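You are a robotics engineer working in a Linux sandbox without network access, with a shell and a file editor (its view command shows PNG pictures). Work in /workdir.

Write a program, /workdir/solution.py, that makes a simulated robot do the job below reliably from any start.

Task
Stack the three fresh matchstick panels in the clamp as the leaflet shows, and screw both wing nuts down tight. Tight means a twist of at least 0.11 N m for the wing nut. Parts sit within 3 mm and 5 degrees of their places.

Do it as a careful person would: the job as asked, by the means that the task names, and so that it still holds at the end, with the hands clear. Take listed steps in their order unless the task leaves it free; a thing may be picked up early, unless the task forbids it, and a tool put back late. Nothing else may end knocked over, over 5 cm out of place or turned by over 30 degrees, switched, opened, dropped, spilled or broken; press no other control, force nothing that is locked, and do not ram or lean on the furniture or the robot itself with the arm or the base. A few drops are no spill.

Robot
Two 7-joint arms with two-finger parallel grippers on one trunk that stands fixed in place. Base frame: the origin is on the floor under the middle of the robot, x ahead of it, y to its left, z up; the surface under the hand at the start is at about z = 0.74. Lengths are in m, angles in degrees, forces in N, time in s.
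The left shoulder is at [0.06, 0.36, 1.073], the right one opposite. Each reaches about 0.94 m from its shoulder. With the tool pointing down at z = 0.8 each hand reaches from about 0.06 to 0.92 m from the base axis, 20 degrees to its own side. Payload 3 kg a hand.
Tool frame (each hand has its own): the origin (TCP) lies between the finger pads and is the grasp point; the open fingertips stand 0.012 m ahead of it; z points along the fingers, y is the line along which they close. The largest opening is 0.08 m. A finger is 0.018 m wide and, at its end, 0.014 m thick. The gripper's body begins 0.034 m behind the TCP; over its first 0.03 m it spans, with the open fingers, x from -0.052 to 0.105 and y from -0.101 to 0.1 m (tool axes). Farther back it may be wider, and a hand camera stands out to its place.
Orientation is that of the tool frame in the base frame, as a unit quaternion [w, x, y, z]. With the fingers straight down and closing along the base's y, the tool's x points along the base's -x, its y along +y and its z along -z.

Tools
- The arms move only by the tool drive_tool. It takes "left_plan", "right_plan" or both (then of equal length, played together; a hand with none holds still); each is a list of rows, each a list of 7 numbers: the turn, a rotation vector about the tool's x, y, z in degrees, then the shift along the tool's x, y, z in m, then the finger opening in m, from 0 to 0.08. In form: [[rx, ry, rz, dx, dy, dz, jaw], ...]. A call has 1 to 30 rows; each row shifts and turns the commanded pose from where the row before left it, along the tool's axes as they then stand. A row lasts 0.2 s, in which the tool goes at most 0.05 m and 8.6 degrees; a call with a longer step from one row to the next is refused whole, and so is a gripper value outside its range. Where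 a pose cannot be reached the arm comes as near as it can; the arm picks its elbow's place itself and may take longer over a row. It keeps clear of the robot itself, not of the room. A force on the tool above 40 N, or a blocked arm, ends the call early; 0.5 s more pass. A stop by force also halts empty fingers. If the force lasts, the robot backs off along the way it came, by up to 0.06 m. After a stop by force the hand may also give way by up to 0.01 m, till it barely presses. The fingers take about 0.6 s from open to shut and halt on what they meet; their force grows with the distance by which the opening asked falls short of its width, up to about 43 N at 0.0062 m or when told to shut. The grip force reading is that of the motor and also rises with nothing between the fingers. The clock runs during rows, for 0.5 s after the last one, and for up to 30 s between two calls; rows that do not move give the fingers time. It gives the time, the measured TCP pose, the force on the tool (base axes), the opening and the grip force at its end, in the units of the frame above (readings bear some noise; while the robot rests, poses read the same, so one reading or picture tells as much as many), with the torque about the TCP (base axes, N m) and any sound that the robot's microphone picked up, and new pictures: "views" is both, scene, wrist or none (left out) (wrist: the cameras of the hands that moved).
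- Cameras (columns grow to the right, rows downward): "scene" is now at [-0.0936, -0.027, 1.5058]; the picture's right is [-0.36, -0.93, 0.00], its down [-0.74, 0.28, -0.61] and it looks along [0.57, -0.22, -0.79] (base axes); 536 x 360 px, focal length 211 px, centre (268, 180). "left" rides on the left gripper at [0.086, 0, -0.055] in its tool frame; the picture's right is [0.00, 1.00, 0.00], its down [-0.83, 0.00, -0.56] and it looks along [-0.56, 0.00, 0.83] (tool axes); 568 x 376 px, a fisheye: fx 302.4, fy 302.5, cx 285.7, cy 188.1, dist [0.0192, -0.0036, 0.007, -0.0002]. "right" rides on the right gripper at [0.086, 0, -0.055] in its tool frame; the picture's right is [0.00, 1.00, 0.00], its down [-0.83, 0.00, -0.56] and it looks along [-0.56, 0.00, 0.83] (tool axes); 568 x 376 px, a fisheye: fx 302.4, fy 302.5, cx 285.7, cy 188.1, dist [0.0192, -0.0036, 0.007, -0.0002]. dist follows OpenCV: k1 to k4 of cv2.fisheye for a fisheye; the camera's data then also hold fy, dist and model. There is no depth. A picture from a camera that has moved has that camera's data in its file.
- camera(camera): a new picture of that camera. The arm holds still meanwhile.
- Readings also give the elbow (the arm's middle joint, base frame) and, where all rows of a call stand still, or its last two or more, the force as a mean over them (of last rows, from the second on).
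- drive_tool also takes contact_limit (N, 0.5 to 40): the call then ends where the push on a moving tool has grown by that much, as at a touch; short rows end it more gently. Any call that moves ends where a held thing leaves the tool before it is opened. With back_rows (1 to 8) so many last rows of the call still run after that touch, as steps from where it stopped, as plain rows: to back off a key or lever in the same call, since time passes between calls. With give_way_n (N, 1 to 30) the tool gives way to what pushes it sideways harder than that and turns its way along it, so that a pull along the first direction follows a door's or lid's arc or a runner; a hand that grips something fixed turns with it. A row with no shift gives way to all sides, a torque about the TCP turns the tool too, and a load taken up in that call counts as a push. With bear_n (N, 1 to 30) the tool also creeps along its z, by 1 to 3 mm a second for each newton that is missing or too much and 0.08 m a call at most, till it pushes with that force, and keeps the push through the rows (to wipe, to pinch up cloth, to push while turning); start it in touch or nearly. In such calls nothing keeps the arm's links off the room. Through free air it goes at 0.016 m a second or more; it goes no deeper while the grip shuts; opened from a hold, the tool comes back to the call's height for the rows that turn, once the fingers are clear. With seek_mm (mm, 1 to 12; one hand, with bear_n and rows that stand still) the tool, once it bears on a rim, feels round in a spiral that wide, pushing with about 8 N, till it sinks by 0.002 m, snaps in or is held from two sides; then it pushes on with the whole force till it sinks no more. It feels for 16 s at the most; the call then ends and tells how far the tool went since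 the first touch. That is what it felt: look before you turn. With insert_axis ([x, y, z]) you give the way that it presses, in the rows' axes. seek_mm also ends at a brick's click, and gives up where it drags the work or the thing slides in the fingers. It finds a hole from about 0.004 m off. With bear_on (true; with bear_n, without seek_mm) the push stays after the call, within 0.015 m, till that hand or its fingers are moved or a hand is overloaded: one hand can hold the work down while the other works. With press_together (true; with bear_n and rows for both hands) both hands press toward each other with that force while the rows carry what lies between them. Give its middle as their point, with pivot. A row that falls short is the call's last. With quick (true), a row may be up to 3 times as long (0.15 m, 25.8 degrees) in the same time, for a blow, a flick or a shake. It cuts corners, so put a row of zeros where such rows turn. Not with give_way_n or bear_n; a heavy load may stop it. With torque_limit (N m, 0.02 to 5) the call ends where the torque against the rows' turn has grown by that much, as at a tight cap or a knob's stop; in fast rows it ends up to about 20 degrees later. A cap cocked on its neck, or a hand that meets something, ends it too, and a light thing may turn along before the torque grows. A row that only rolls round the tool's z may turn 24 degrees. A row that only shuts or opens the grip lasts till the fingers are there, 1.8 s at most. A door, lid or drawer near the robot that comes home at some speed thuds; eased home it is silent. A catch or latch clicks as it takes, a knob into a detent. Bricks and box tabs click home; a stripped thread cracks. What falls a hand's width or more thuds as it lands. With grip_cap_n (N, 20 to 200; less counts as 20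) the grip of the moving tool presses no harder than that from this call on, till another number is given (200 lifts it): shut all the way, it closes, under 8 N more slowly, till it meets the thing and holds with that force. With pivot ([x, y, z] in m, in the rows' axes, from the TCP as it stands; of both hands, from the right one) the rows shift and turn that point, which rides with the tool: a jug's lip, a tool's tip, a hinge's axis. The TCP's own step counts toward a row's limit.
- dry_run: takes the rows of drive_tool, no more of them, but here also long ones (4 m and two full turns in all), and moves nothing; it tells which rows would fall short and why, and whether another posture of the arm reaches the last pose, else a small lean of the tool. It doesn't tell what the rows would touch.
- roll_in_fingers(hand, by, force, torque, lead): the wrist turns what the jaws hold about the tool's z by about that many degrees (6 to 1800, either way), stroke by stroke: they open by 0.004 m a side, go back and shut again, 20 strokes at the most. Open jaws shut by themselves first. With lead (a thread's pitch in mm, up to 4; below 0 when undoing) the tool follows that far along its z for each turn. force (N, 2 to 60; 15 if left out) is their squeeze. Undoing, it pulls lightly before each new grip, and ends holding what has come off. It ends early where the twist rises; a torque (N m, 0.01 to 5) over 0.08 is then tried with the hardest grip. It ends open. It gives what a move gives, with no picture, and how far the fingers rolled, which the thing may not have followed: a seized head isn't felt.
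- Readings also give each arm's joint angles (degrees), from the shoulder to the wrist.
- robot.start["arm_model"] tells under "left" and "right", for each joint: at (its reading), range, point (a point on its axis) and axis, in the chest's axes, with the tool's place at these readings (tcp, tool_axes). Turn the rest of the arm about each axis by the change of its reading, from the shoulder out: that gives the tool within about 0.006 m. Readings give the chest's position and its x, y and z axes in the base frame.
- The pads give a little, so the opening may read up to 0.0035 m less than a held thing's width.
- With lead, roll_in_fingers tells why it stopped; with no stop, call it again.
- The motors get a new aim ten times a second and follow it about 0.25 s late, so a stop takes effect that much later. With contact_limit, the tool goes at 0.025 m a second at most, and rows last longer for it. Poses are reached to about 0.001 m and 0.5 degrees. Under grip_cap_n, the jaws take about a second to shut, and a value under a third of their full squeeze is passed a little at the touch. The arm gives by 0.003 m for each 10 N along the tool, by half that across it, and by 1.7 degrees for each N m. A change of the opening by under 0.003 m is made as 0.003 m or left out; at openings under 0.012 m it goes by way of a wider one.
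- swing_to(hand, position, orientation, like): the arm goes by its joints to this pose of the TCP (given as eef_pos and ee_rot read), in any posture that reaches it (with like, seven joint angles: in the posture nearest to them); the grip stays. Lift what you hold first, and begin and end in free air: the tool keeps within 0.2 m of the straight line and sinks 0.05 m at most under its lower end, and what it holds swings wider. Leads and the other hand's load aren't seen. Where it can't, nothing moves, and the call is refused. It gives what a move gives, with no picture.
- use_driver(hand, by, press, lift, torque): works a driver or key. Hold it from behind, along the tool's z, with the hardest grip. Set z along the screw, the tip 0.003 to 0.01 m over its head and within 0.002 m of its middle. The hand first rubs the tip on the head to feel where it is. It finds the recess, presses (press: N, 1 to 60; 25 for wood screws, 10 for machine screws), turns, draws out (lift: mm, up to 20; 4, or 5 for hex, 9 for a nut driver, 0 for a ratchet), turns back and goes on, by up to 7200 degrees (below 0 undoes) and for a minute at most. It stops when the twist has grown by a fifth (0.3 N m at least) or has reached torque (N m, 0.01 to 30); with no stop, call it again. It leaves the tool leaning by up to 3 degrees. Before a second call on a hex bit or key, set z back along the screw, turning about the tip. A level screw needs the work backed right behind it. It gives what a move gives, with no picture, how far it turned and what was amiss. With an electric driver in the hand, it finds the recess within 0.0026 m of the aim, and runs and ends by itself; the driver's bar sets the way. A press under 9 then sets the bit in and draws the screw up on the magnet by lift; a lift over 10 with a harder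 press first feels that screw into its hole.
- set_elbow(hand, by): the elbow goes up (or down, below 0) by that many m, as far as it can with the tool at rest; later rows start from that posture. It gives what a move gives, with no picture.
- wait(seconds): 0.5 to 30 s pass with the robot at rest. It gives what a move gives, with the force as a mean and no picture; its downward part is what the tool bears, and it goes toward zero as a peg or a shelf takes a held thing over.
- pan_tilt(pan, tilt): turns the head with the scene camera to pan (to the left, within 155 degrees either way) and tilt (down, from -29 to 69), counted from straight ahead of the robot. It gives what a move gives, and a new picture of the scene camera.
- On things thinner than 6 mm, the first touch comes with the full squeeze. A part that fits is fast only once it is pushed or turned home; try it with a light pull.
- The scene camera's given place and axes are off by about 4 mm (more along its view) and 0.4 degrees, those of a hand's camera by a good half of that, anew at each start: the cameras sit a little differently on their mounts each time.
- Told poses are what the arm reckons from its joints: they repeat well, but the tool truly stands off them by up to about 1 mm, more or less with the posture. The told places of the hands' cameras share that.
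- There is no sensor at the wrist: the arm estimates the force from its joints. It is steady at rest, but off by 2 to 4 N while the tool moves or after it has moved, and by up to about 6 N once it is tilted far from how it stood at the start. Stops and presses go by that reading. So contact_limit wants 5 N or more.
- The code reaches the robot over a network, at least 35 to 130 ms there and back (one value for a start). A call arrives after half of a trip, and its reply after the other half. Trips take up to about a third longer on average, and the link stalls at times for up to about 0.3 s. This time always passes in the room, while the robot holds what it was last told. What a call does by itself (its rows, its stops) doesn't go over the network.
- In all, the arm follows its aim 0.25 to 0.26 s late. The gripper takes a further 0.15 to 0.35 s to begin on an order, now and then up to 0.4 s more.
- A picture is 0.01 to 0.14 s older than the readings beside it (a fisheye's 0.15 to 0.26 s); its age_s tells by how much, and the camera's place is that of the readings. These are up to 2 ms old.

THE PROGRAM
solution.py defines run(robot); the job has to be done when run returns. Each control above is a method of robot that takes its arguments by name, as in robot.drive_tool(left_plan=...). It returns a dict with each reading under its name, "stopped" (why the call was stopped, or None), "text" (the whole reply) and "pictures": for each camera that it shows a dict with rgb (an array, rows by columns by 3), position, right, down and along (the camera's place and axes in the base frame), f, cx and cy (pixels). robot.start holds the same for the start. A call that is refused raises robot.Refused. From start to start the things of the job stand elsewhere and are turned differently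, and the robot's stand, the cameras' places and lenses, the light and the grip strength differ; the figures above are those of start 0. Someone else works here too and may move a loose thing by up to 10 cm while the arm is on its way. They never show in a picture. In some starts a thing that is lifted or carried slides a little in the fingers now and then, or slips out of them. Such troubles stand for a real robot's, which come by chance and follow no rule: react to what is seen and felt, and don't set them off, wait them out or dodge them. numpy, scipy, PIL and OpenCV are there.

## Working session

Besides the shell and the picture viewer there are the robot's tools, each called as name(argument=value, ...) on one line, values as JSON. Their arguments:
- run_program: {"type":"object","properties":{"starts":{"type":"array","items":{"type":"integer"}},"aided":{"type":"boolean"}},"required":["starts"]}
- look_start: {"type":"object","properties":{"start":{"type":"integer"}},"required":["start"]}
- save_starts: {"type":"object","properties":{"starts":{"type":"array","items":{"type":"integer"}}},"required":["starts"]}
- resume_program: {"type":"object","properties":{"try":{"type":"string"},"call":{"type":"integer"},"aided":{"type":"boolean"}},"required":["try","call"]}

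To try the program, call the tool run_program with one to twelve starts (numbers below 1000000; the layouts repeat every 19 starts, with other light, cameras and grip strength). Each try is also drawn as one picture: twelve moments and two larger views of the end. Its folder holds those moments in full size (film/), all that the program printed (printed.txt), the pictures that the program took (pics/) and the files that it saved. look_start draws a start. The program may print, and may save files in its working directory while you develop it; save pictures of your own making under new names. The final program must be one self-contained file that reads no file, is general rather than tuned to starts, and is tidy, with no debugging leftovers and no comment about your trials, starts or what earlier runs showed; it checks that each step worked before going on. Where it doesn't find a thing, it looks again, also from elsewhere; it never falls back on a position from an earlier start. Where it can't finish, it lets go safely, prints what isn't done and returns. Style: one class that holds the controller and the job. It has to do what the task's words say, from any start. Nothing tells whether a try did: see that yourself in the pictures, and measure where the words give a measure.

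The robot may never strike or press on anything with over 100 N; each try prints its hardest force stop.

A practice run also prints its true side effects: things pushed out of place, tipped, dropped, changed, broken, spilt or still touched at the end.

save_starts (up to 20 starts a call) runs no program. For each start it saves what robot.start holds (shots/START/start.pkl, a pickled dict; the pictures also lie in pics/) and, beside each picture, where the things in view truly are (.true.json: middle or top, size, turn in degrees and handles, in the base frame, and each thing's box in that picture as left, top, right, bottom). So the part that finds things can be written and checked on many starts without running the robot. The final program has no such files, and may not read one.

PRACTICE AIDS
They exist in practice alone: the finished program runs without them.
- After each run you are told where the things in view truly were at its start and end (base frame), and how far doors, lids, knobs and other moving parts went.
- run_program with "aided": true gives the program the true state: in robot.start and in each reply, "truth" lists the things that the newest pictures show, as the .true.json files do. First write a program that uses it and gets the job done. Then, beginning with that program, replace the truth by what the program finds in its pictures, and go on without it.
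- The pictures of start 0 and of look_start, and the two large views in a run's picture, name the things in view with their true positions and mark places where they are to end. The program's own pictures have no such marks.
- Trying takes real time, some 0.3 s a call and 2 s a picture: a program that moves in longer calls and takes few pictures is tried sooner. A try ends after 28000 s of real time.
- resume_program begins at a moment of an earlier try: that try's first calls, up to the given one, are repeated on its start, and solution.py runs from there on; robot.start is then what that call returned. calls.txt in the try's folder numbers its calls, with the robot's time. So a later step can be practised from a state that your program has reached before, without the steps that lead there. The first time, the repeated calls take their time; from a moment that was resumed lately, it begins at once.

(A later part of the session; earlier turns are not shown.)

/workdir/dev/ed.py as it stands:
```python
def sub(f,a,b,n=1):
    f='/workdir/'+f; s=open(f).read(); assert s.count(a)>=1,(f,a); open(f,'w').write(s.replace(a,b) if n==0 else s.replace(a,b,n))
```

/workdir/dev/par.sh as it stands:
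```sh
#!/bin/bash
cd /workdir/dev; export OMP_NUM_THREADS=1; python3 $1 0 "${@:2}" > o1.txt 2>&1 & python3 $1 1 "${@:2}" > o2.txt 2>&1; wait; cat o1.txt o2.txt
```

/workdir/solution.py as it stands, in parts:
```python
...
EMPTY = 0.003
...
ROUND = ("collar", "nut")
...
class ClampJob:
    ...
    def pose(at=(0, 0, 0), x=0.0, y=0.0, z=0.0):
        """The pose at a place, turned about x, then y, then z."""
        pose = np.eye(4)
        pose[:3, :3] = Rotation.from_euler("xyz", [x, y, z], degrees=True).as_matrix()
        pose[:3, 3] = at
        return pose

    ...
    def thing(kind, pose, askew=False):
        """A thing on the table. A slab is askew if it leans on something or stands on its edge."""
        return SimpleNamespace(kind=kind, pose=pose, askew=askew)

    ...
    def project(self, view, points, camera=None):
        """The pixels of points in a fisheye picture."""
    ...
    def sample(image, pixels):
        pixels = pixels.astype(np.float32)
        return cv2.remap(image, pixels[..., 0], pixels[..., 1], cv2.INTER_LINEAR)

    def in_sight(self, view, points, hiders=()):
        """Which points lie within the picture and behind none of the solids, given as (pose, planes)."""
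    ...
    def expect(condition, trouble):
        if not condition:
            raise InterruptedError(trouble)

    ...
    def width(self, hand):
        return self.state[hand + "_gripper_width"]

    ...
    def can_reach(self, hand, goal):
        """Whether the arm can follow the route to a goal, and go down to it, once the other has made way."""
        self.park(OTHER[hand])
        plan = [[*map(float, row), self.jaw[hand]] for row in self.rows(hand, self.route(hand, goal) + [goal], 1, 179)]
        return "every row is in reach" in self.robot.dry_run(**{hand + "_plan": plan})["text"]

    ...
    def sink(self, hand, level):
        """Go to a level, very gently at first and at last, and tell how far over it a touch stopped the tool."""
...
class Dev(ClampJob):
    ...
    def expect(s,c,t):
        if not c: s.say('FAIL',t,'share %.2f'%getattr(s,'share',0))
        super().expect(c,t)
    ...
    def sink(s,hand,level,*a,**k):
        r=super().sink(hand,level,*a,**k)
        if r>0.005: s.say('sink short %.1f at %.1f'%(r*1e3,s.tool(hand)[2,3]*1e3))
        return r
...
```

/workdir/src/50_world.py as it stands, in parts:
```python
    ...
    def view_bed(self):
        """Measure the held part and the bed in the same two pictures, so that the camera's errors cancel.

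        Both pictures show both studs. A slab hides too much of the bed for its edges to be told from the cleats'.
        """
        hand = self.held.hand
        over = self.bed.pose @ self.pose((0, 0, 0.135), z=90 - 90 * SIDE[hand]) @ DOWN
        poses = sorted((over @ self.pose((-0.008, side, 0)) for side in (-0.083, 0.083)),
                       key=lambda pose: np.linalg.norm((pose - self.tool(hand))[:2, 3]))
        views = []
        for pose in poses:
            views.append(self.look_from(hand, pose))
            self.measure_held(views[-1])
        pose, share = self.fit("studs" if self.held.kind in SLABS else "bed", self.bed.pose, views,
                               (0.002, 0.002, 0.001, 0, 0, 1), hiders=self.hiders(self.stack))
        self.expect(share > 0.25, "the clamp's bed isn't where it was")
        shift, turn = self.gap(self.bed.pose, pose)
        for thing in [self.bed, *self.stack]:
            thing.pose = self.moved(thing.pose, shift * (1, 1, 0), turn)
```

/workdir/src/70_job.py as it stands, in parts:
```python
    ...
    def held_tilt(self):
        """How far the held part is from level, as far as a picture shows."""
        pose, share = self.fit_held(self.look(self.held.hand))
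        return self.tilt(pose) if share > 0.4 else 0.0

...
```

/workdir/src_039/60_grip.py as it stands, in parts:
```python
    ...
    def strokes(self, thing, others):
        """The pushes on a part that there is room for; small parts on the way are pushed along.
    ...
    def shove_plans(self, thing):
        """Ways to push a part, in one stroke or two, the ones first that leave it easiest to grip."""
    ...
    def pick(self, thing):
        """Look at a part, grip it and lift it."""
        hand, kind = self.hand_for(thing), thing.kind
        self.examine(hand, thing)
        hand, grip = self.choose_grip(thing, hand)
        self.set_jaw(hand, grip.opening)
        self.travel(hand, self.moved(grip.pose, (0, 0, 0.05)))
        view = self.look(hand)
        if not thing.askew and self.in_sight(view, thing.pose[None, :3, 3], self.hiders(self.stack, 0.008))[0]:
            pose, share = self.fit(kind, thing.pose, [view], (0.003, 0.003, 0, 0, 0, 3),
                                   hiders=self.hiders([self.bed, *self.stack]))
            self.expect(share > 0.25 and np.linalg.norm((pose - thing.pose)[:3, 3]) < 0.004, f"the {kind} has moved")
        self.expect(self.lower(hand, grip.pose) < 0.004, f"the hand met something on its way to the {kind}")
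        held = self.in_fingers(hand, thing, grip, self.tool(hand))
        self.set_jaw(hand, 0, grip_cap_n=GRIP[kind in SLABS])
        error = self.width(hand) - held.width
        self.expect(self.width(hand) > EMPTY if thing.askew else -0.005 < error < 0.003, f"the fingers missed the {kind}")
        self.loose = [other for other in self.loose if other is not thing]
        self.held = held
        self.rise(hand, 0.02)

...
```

```bash
cd /workdir && cat src/70_job.py; cat dev/wrap.py | head -80
```

```text
    # ---------------------------------------------------------------- stacking

    def seats(self, kind):
        """Where a part of a kind belongs next: its pose on the stack, or on each stud that lacks one."""
        below = ORDER[:max(ORDER.index(kind), len(self.stack) if kind in SLABS else 0)]
        level = sum(SIZE[other][2] / (2 if other == "collar" else 1) for other in below) + SIZE[kind][2] / 2
        if kind in SLABS:
            return [self.bed.pose @ self.pose((0, 0, level), z=turn) for turn in ((0,) if kind == "panel" else (0, 180))]
        seats = [self.bed.pose @ self.pose((side * STUD_X, 0, level)) for side in (-1, 1)]
        return [seat for seat in seats if all(np.linalg.norm((thing.pose - seat)[:3, 3]) > 0.006 for thing in self.stack)]

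    def place_for(self, held, heights):
        """How a held part goes on the stack: its seat, the tool's pose and the hand's room. None if it doesn't."""
        if held.kind == "nut" and held.width > SIZE["nut"][1]:
            return None
        pose = held.pose
        if held.kind in ROUND:
            if self.tilt(DOWN @ pose) > 12:
                return None
            pose = DOWN @ self.pose((DOWN @ pose)[:3, 3], z=self.yaw(DOWN @ pose))
        for seat in sorted(self.seats(held.kind), key=lambda seat: SIDE[held.hand] * seat[1, 3]):
            if held.kind in ROUND:
                turn = 90 * (held.kind == "nut") - self.twist(held.hand, seat @ np.linalg.inv(pose))
                seat = self.moved(seat, turn=(0, 0, turn))
            tool = seat @ np.linalg.inv(pose)
            if self.tilt(tool @ DOWN) < 20 and self.in_reach(held.hand, tool):
                room = self.room(heights, tool, held.width + 0.011)
                if room > -0.008:
                    return SimpleNamespace(seat=seat, tool=tool, room=room)
        return None

    def put_on(self):
        """Put the held part on the stack and let go of it. After a miss, the aim is taken anew and then varied."""
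        held, hand = self.held, self.held.hand
        nudges = [(0, 0, 0), (0, 0, 0), (1, 0, 0), (-1, 0, 0), (0, 1, 0), (0, -1, 0), (0, 0, 0.6), (0, 0, -0.6)]
        for x, y, turn in nudges if held.kind in SLABS else nudges[:2]:
            self.view_bed()
            place = self.place_for(held, self.relief(0.002, self.stack))
            self.expect(place, f"the {held.kind} sits badly in the fingers")
            level = place.tool[2, 3]
            climb = BED + STUD_TOP - place.seat[2, 3] + SIZE[held.kind][2] / 2
            entry = self.moved(place.tool, (x / 1000, y / 1000, climb + 0.004), (0, 0, turn))
            self.travel(hand, entry)
            self.expect(self.lower(hand, entry) < 0.003, "something lies on the studs")
            self.settle(hand, entry, 0.0005 if held.kind in SLABS else 0.002)
            if held.kind not in ("caul", "beam") or self.starts_on(level + climb):
                self.sink(hand, level - min(place.room, 0.003))
                if held.kind in ROUND and self.tool(hand)[2, 3] > level + 0.008:
                    self.play(hand, [[0] * 6] * 3, bear_n=5, seek_mm=5)
                short = self.tool(hand)[2, 3] - level
                if held.kind == "nut" and 0.003 < climb - short < 0.011:
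                    self.held, centred = None, self.moved(held.pose, (0, -held.pose[1, 3], 0))
                    return self.note_on_stud(hand, self.tool(hand) @ centred, place.seat)
                if held.kind != "nut" and short + min(place.room, 0) < 0.003:
                    if self.held_tilt() < (4 if held.kind in SLABS else 15):
                        self.release()
                        return self.stack.append(self.thing(held.kind, place.seat))
            self.sink(hand, entry[2, 3])
        raise InterruptedError(f"the {held.kind} didn't go down on the stack")

    def starts_on(self, level):
        """Lower the held slab a little past the studs' tops, at a level, and tell whether both holes took them.

        An end that catches on a stud tips the slab in the fingers, which is seen before it can wedge.
        """
        return all(self.sink(self.held.hand, level - depth) < 0.002 and self.held_tilt() < 2 for depth in (0.004, 0.009))

    def held_tilt(self):
        """How far the held part is from level, as far as a picture shows."""
        pose, share = self.fit_held(self.look(self.held.hand))
        return self.tilt(pose) if share > 0.4 else 0.0

    # ---------------------------------------------------------------- screwing

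    def grip_nut(self, nut):
        """Grip a nut on its stud by the hub, with the wrist wound back for half a turn."""
        hand = nut.hand
        grip = nut.pose @ self.pose((0, 0, 0.005)) @ DOWN
        twist = TWIST_RANGE - (TWIST_RANGE - self.twist(hand, grip)) % 180
        grip = self.twisted(hand, grip, twist)
        self.set_jaw(hand, 0.056)
        if np.linalg.norm((self.tool(hand) - grip)[:3, 3]) < 0.015:
            self.play(hand, self.rows(hand, [self.twisted(hand, grip, self.twist(hand, self.tool(hand)))]))
            turn = twist - self.twist(hand, self.tool(hand))
            self.play(hand, [[0, 0, -turn / 9, 0, 0, 0]] * 9)
        else:
            self.travel(hand, grip)
            self.expect(self.lower(hand, grip) < 0.003, "the hand met something on its way to a nut")
        self.settle(hand, grip, 0.002)
        self.set_jaw(hand, 0, grip_cap_n=GRIP[0])
        self.expect(0.014 < self.width(hand) < 0.022, "the nut isn't between the fingers")

    def note_on_stud(self, hand, pose, seat):
        """Note that a nut sits on its stud and wants tightening."""
        nut = self.thing("nut", self.pose(pose[:3, 3], z=self.yaw(pose)))
        nut.hand, nut.level, nut.rounds = hand, seat[2, 3] - 0.0015, 0
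        self.stack.append(nut)
        self.slack.append(nut)

    def find_on_stud(self, nut):
        """Measure a nut on its stud again; if it isn't there, it counts as loose."""
        place = nut.pose[:3, 3]
        pose = self.orient("nut", place, self.look_over(nut.hand, place), self.hiders([self.bed, self.stack[5]]))
        if pose is None or np.linalg.norm(pose[:2, 3] - place[:2]) > 0.006:
            self.stack, self.slack = ([other for other in things if other is not nut] for things in (self.stack, self.slack))
            raise InterruptedError("a nut has come off its stud")
        nut.pose = self.pose((*place[:2], max(pose[2, 3], nut.level)), z=self.yaw(pose))

    def tighten(self, nut):
        """Turn a nut down by half turns till it is tight. While it is high up, it is pressed to start the thread.

        A nut eases off while the other one is slack, so they are tried in turn till one of them hardly moves.
        """
        hand, turned = nut.hand, 0.0
        if self.setbacks or nut.rounds:
            self.find_on_stud(nut)
        for stroke in range(20):
            self.grip_nut(nut)
            start = self.twist(hand, self.tool(hand))
            count = int(min(start + TWIST_RANGE - 15, 180) / 12)
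            fall = min(nut.pose[2, 3] - nut.level, LEAD / 30 * count)
            if stroke < 2 and nut.pose[2, 3] > nut.level + 0.004:
                self.play(hand, [[0, 0, 12, 0, 0, 0]] * count, bear_n=6)
                tight = False
            else:
                ran = self.play(hand, [[0, 0, 12, 0, 0, fall / count]] * count, torque_limit=0.35)
                tight = not ran and self.resists(hand)
            turn = self.twist(hand, self.tool(hand)) - start + WING_PLAY * tight
            nut.pose, turned = self.moved(nut.pose, (0, 0, -fall), (0, 0, turn)), turned - turn
            if tight:
                self.set_jaw(hand, 0.056)
                self.rise(hand, 0.03)
                self.expect(nut.pose[2, 3] < nut.level + 0.003, "a nut binds before it is down")
                nut.rounds += 1
                again = turned > 25 and nut.rounds < 4
                self.slack = [other for other in self.stack if again and other.kind == "nut" and other is not nut]
                return
        raise InterruptedError("a nut doesn't come tight")

    def resists(self, hand):
        """Turn the gripped nut on a little, and tell whether it bears the full twist."""
        for _ in range(5):
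            self.play(hand, [[0, 0, 3, 0, 0, 0]])
            if self.state[hand + "_torque"][2] > TIGHT:
                self.play(hand, [[0] * 6] * 3)
                if self.state[hand + "_torque"][2] > TIGHT:
                    return True
        return False

    # ---------------------------------------------------------------- the job

    def claim(self):
        """Count the next part as stacked if it has fallen into its place."""
        for thing in [thing for thing in self.loose if thing.kind in ORDER[len(self.stack):][:1]]:
            pose = thing.pose
            for seat in self.seats(thing.kind):
                (*aside, over), turn = self.gap(seat, pose)
                square = np.linalg.norm(turn) < 4 if thing.kind in SLABS else self.tilt(pose) < 15
                if np.hypot(*aside) < 0.004 and square and (abs(over) < 0.003 or thing.kind == "nut"):
                    self.loose = [other for other in self.loose if other is not thing]
                    if thing.kind == "nut":
                        return self.note_on_stud(self.hand_for(thing), pose, seat)
                    return self.stack.append(self.thing(thing.kind, seat))
        return None

    def in_the_way(self, thing):
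        """Whether a part lies on the bed, or where it couldn't be gripped beside the full stack."""
        if self.over_bed(thing.pose) or thing.kind in ("panel", "caul") or len(self.stack) > ORDER.index("beam"):
            return self.over_bed(thing.pose)
        full = [self.thing("beam", self.seats("beam")[0]), *[self.thing("nut", seat) for seat in self.seats("nut")]]
        others = full + [other for other in self.loose if other is not thing and other.kind in ROUND]
        return self.grip_cost(thing, self.reliefs(others)) >= 7

    def make_room(self):
        """Look over the table, lay slabs flat that are askew, and move parts away that are in the way."""
        for _ in range(3):
            self.survey()
            self.claim()
            askew = [thing for thing in self.loose if thing.askew]
            if not askew:
                break
            self.pick(max(askew, key=lambda thing: thing.pose[2, 3]))
            self.put_down()
        for thing in list(self.loose):
            if self.in_the_way(thing):
                self.pick(thing)
                self.put_down()

    def add(self, kind):
        """Bring the next part of the stack, regripping it on the board where its first grip doesn't serve."""
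        for _ in range(5):
            things = [thing for thing in self.loose if thing.kind == kind]
            self.expect(things, f"no {kind} was found")
            self.pick(things[-1])
            if self.place_for(self.held, self.relief(0.002, self.stack)):
                return self.put_on()
            self.put_down()
        raise InterruptedError(f"the {kind} doesn't come to lie well")

    def advance(self):
        if self.slack:
            self.tighten(self.slack[-1])
        elif len(self.stack) < len(ORDER):
            self.add(ORDER[len(self.stack)])

    def left_to_do(self):
        return ["tightening a nut"] * len(self.slack) + [f"putting on a {kind}" for kind in ORDER[len(self.stack):]]

    def let_go(self):
        """Put down what is still held, open both hands and lift them off the work."""
        if self.held:
            self.rest()
            self.held.width = self.width(self.held.hand)
            if self.held.width > EMPTY:
                self.put_down()
            self.held = None
        for hand in SIDE:
            if self.tool(hand)[2, 3] < 0.93:
                if self.width(hand) > EMPTY:
                    self.set_jaw(hand, self.width(hand) + 0.01)
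                self.rise(hand, 0.95 - self.tool(hand)[2, 3])

    def insist(self):
        """Do the next step; after a setback, let go, look over the table again and try once more."""
        for self.setbacks in range(12):
            try:
                if self.setbacks:
                    self.let_go()
                if self.setbacks or not self.bed:
                    self.make_room()
                return self.advance()
            except (InterruptedError, ValueError, self.robot.Refused) as trouble:
                print(f"Setback: {trouble}.")
        raise RuntimeError("too many setbacks")

    def run(self):
        try:
            while self.left_to_do():
                self.insist()
            print("The stack is clamped and both wing nuts are tight.")
        except RuntimeError as trouble:
            print(f"Stopped: {trouble}. Not done: {', '.join(self.left_to_do())}.")
        for step, *arguments in ((self.let_go,), (self.park, "left"), (self.park, "right")):
            try:
                step(*arguments)
            except (InterruptedError, RuntimeError, self.robot.Refused) as trouble:
                print(f"While clearing the hands: {trouble}.")


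def run(robot):
    ClampJob(robot).run()


# ======== development wrapper
import sys as _sys, time as _t, pickle as _p, traceback as _tb
np.set_printoptions(suppress=True,linewidth=200,precision=1)
_N={'fresh panel':'panel','caul':'caul','clamp beam':'beam','collar':'collar','wing nut':'nut','clamp bed':'bed','clamp kit leaflet':'leaflet','clamp kit board':'board'}
class _Robot:
    def __init__(s,r): s.r=r; s.start=r.start; s.Refused=r.Refused; s.n=0; s.truth=[]; s.log=open('log.txt','w'); s.notes=open('notes.txt','w'); s.t0=_t.time(); s.pics=0
    def __getattr__(s,name):
        def call(**k):
            out=getattr(s.r,name)(**k); s.n+=1
            if name=='camera': s.pics+=1
            if out.get('truth') is not None: s.truth=out['truth']
            h=next((h for h in SIDE if h+'_plan' in k),None)
            if name=='drive_tool':
                print(s.n,h[0],len(k[h+'_plan']),{a:b for a,b in k.items() if 'plan' not in a},out[h+'_eef_pos'],'F',out[h+'_wrist_force'],'T',out[h+'_torque'],'w',out[h+'_gripper_width'],'j',np.round(out[h+'_joint angles']).astype(int)[[0,1,2,6]],out['clock'],out['stopped'] or '',[l for l in out['text'].split('\n') if 'sound' in l or 'heard' in l or 'micro' in l] or '',file=s.log,flush=True)
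            elif name in('swing_to','set_elbow'): print(s.n,name,k['hand'],out[k['hand']+'_joint angles'],out[k['hand']+'_elbow'],out['clock'],out['stopped'],file=s.log,flush=True)
            else: print(s.n,name,out['text'][:150].replace('\n',' ') if name=='dry_run' else s.pics,file=s.log,flush=True)
            return out
        return call
class Dev(ClampJob):
    def say(s,*a): print('[%d]'%s.robot.n,*a,file=s.robot.notes,flush=True); print('   >>',*a,file=s.robot.log,flush=True)
    def let_go(s):
        if _sys.exc_info()[0] is None and getattr(s,'tb',None): print(s.tb); s.tb=None
        super().let_go()
    def make_room(s):
        try: super().make_room()
        except ValueError: s.tb=_tb.format_exc(); raise
    def advance(s):
        try: super().advance()
        except ValueError: s.tb=_tb.format_exc(); raise
    def expect(s,c,t):
        if not c: s.say('FAIL',t,'share %.2f'%getattr(s,'share',0))
        super().expect(c,t)
    def err(s,kind,pose):
        T=[t for t in s.robot.truth if _N.get(t['name'])==kind]
        d='%s (%.0f %.0f %.0f) y%.1f t%.0f'%(kind,*(pose[:3,3]*1e3),s.yaw(pose),s.tilt(pose))
        if not T: return d
        t=min(T,key=lambda t:np.linalg.norm(pose[:2,3]-t['centre'][:2]))
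        return d+' err %s y%.1f truetilt %s'%((pose[:3,3]-t['centre'])*1e3,(s.yaw(pose)-t['yaw']+90)%180-90,t['tilt'])
    def look(s,hand):
        v=super().look(hand); v.n=s.robot.n
        _p.dump(dict(hand=hand,pic=v.lens,tool=v.tool,jaw=s.width(hand),mount=s.mount,truth=s.robot.truth,held=s.held,bed=s.bed,stack=s.stack,loose=s.loose,scenery=s.scenery),open('v%04d.pkl'%v.n,'wb')); return v
    def take_stock(s,views):
        super().take_stock(views); s.say('stock',', '.join('%s(%.0f %.0f %.0f y%.0f t%.0f)'%(t.kind[:3]+'*'*t.askew,*(t.pose[:3,3]*1e3),s.yaw(t.pose),s.tilt(t.pose)) for t in s.loose))
    def examine(s,hand,thing):
        super().examine(hand,thing); s.say('examined',hand[0],s.err(thing.kind,thing.pose),'score %.2f'%s.score)
    def measure(s,*a):
        r=super().measure(*a); s.score=r[1]; print('      measure',a[0],a[1][:3,3]*1e3,'%.2f'%r[1],None if r[0] is None else r[0][:3,3]*1e3,file=s.robot.log); return r
    def fit(s,kind,*a,**k):
        r=super().fit(kind,*a,**k); s.share=r[1]; s.top=max(getattr(s,'top',0),r[1]); return r
    def choose_grip(s,thing,hand):
        h,g=super().choose_grip(thing,hand); s.say('grip',h[0],'cost %.1f w%.0f open%.0f pitch%.0f lean%.0f twist%.0f z%.1f'%(g.cost,g.handle.width*1e3,g.opening*1e3,g.pitch,s.tilt(g.pose@DOWN),s.twist(h,g.pose),g.pose[2,3]*1e3)); return h,g
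    def lower(s,hand,goal,**k):
        print('      lower; last share %.2f'%s.share,file=s.robot.log); return super().lower(hand,goal,**k)
    def measure_held(s,view):
        p=s.held.pose; s.top=0
        try: super().measure_held(view)
        finally:
            a=s.gap(p,s.held.pose); s.note=getattr(s,'note','')+' held %s %s %.2f'%(a[0]*1e3,np.round(a[1]).astype(int),s.top)
            T=[t for t in s.robot.truth if _N.get(t['name'])==s.held.kind and t['centre'][2]>0.85]
            if T: s.note+=' e%s'%(((view.tool@s.held.pose)[:3,3]-T[0]['centre'])@view.tool[:3,:3]*1e3)
    def view_bed(s):
        s.note=''; p=s.bed.pose
        try: super().view_bed()
        finally: a=s.gap(p,s.bed.pose); s.say(s.note,'bed',a[0]*1e3,'%.2f'%a[1][2],'%.2f'%s.share)
    def sink(s,hand,level,*a,**k):
        r=super().sink(hand,level,*a,**k)
        if r>0.005: s.say('sink short %.1f at %.1f'%(r*1e3,s.tool(hand)[2,3]*1e3))
        return r
    def put_down(s):
        super().put_down(); s.say('put down',s.err(s.loose[-1].kind,s.loose[-1].pose))
    def resists(s,hand):
        n=s.robot.n; r=super().resists(hand); s.say('resists',r,s.robot.n-n,'steps z %.1f w %.1f'%(s.tool(hand)[2,3]*1e3,s.width(hand)*1e3),s.state[hand+'_torque'][2]); return r
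    def find_on_stud(s,nut):
        super().find_on_stud(nut); s.say('on stud',s.err('nut',nut.pose))
    def fit_held(s,view):
        r=super().fit_held(view); s.last=r; return r
    def held_tilt(s):
        r=super().held_tilt(); s.say('level',r<2,'tilt %.1f share %.2f'%(s.tilt(s.last[0]),s.last[1]),s.err(s.held.kind,s.last[0])); return r
```

```bash
cd /workdir && awk 'length>120{print FILENAME":"FNR": "length": "$0}' src/*.py; cat dev/ed.py; grep -n "dbg" dev/*.py | cut -c1-100 | head; sed -n 80,200p dev/wrap.py
```

```text
src/30_find.py:186: 126:         spread, reaches = ((0.001,) * 3 + (2,) * 3, (3, 2)) if kind in ROUND else ((0.008,) * 3 + (2, 6, 4), (12, 8, 5, 3, 2))
src/30_find.py:209: 122:             colours = np.vstack([self.sample(view.image, self.project(view, points)[None])[0][self.in_sight(view, points)]
src/30_find.py:298: 124:                 for pose in poses[marks > 0.85 * marks.max()][:4] for roll in (0, -15, 15, -35, 35) for rise in (0, -0.005)]
src/50_world.py:118: 121:         """The pose of the held part, which may have slid or tipped in the fingers, and the share of edges that agree."""
src/60_grip.py:102: 122:         """The hand that can push a part farthest on a way along a frame's x, and its poses, the first one clear of it."""
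src/60_grip.py:171: 122:         plans = (strokes for strokes in self.shove_plans(thing)[:12] if self.can_reach(strokes[0].hand, strokes[0].first))
src/60_grip.py:199: 122:         self.expect(self.width(hand) > EMPTY if thing.askew else -0.005 < error < 0.003, f"the fingers missed the {kind}")
src/70_job.py:8: 121:             return [self.bed.pose @ self.pose((0, 0, level), z=turn) for turn in ((0,) if kind == "panel" else (0, 180))]
src/70_job.py:10: 122:         return [seat for seat in seats if all(np.linalg.norm((thing.pose - seat)[:3, 3]) > 0.006 for thing in self.stack)]
src/70_job.py:66: 121:         return all(self.sink(self.held.hand, level - depth) < 0.002 and self.held_tilt() < 2 for depth in (0.004, 0.009))
src/70_job.py:105: 125:             self.stack, self.slack = ([other for other in things if other is not nut] for things in (self.stack, self.slack))
def sub(f,a,b,n=1):
    f='/workdir/'+f; s=open(f).read(); assert s.count(a)>=1,(f,a); open(f,'w').write(s.replace(a,b) if n==0 else s.replace(a,b,n))
dev/main.py:317:        self.dbg = matches, errors(state), unpack(state)
dev/main.py:392:        self.dbg = lines * seen, scores.max(), scores[k, cell[0], cell[1]]
dev/t1.py:9:        print(s,h[0],'bed',sh*1000,tu,'q%.2f'%q,'mount',m[0]*1000,m[1],'rms %.2f'%np.med
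dev/t1.py:10:        ims=[overlay(j,m,p,600) for m in j.dbg[0]]
dev/t16.py:8:    for m in j.dbg[0]: ims.append(overlay(j,m,r[0],sc=420))
dev/t18.py:7:        r=f0(*a,**k); res.append((r[1],r[0],j.dbg[0][0] if r[1] else None)); return r
dev/t2.py:10:        ms=j.dbg[0]
dev/t49.py:7:        ims.append(overlay(j,j.dbg[0][0],p,400,pad=12))
dev/t5.py:10:    L=j.find_leaflet(S); print('leaf %.0f %.0f'%err('leaflet',L@j.pose((LEAFLET[0]/2,0,
dev/t58.py:24:            if len(rows)%14==0 and len(ims)<6: ims+=[overlay(j,m,P[-1][0],330) for m i
        r=super().held_tilt(); s.say('level',r<2,'tilt %.1f share %.2f'%(s.tilt(s.last[0]),s.last[1]),s.err(s.held.kind,s.last[0])); return r
    def shove(s,thing):
        B=np.linalg.inv(s.bed.pose); d=lambda p:'(%.0f %.0f y%.0f)'%(*(B@p)[:2,3]*1e3,(s.yaw(B@p)+90)%180-90); a=d(thing.pose); n=s.robot.n
        try: super().shove(thing)
        finally: s.say('shove',thing.kind,a,'->',d(thing.pose),s.robot.n-n,'calls')
    def claim(s):
        n=len(s.stack); super().claim()
        if len(s.stack)>n: s.say('claimed',s.err(s.stack[-1].kind,s.stack[-1].pose))
    def insist(s):
        s.say('==',s.left_to_do()[0],'t',s.state['clock'],'real %.0f'%(_t.time()-s.robot.t0)); 
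        _p.dump({k:v for k,v in s.__dict__.items() if k in('mount','gain','jaw','board','leaflet','bed','scenery','loose','stack','slack','surveys')},open('state%04d.pkl'%s.robot.n,'wb'))
        return super().insist()
def run(robot):
    t=_t.time(); j=Dev(_Robot(robot))
    try: j.run()
    except Exception: print(_tb.format_exc())
    print('calls',j.robot.n,'pics',j.robot.pics,'real %.0f'%(_t.time()-t))
```

```bash
cd /workdir && cat > /tmp/e.py <<'EOF'
import sys; sys.path.insert(0,'/workdir/dev')
from ed import sub
sub('src/30_find.py','''        spread, reaches = ((0.001,) * 3 + (2,) * 3, (3, 2)) if kind in ROUND else ((0.008,) * 3 + (2, 6, 4), (12, 8, 5, 3, 2))
''','''            spread, reaches = (0.001,) * 3 + (2,) * 3, (3, 2)
        else:
            spread, reaches = (0.008,) * 3 + (2, 6, 4), (12, 8, 5, 3, 2)
''')
sub('src/30_find.py','''            colours = np.vstack([self.sample(view.image, self.project(view, points)[None])[0][self.in_sight(view, points)]
                                 for view in views]).sum(axis=0)
''','''            colours = sum(self.in_sight(view, points) @ self.sample(view.image, self.project(view, points)[None])[0]
                          for view in views)
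''')
sub('src/30_find.py','''                for pose in poses[marks > 0.85 * marks.max()][:4] for roll in (0, -15, 15, -35, 35) for rise in (0, -0.005)]
''','''                for pose in poses[marks > 0.85 * marks.max()][:4]
                for roll in (0, -15, 15, -35, 35) for rise in (0, -0.005)]
''')
sub('src/50_world.py','"""The pose of the held part, which may have slid or tipped in the fingers, and the share of edges that agree."""','"""The pose of the held part, which may have slid or tipped, and the share of its edges that agree."""')
sub('src/60_grip.py','''"""The hand that can push a part farthest on a way along a frame's x, and its poses, the first one clear of it."""''','''"""The hand that can push a part farthest along a frame's x, and its poses, the first one clear of the part."""''')
sub('src/60_grip.py','''        plans = (strokes for strokes in self.shove_plans(thing)[:12] if self.can_reach(strokes[0].hand, strokes[0].first))
''','''        plans = (plan for plan in self.shove_plans(thing)[:12] if self.can_reach(plan[0].hand, plan[0].first))
''')
sub('src/60_grip.py','''        error = self.width(hand) - held.width
        self.expect(self.width(hand) > EMPTY if thing.askew else -0.005 < error < 0.003, f"the fingers missed the {kind}")
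''','''        gripped = self.width(hand) > EMPTY if thing.askew else -0.005 < self.width(hand) - held.width < 0.003
        self.expect(gripped, f"the fingers missed the {kind}")
''')
sub('src/70_job.py','''            return [self.bed.pose @ self.pose((0, 0, level), z=turn) for turn in ((0,) if kind == "panel" else (0, 180))]
''','''            turns = (0,) if kind == "panel" else (0, 180)
            return [self.bed.pose @ self.pose((0, 0, level), z=turn) for turn in turns]
''')
sub('src/70_job.py','''        return [seat for seat in seats if all(np.linalg.norm((thing.pose - seat)[:3, 3]) > 0.006 for thing in self.stack)]
''','''        return [seat for seat in seats
                if all(np.linalg.norm((thing.pose - seat)[:3, 3]) > 0.006 for thing in self.stack)]
''')
sub('src/70_job.py','''        return all(self.sink(self.held.hand, level - depth) < 0.002 and self.held_tilt() < 2 for depth in (0.004, 0.009))
''','''        hand = self.held.hand
        return all(self.sink(hand, level - depth) < 0.002 and self.held_tilt() < 2 for depth in (0.004, 0.009))
''')
sub('src/70_job.py','''            self.stack, self.slack = ([other for other in things if other is not nut] for things in (self.stack, self.slack))
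''','''            self.stack = [other for other in self.stack if other is not nut]
            self.slack = [other for other in self.slack if other is not nut]
''')
EOF
python3 /tmp/e.py && sed -n 176,192p src/30_find.py && awk 'length>120{print FILENAME":"FNR": "length}' src/*.py
cat > dev/final.sh <<'EOF'
#!/bin/bash
cd /workdir; cat src/*.py | grep -v "self.dbg" > solution.py; python3 -m py_compile solution.py && echo final built $(wc -l < solution.py) $(md5sum solution.py)
EOF
chmod +x dev/final.sh; dev/mk.sh
```

```text
    def measure(self, kind, guess, views, hiders):
        """The pose of a loose part that lies near a rough pose, and the share of its edges that the views confirm.

        A pose that rests on something flat is preferred, and a level one most.
        """
        if kind in ROUND:
            guess = self.orient(kind, guess[:3, 3], views, hiders)
            if guess is None:
                return None, 0.0
            spread, reaches = (0.001,) * 3 + (2,) * 3, (3, 2)
        else:
            spread, reaches = (0.008,) * 3 + (2, 6, 4), (12, 8, 5, 3, 2)
        free, share = self.fit(kind, guess, views, spread, reaches, hiders, guess[:3, :3])
        if kind != "nut" and free[2, 2] < 0:
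            free = free @ self.pose(x=180)
        inside = self.inset(free)
built
```

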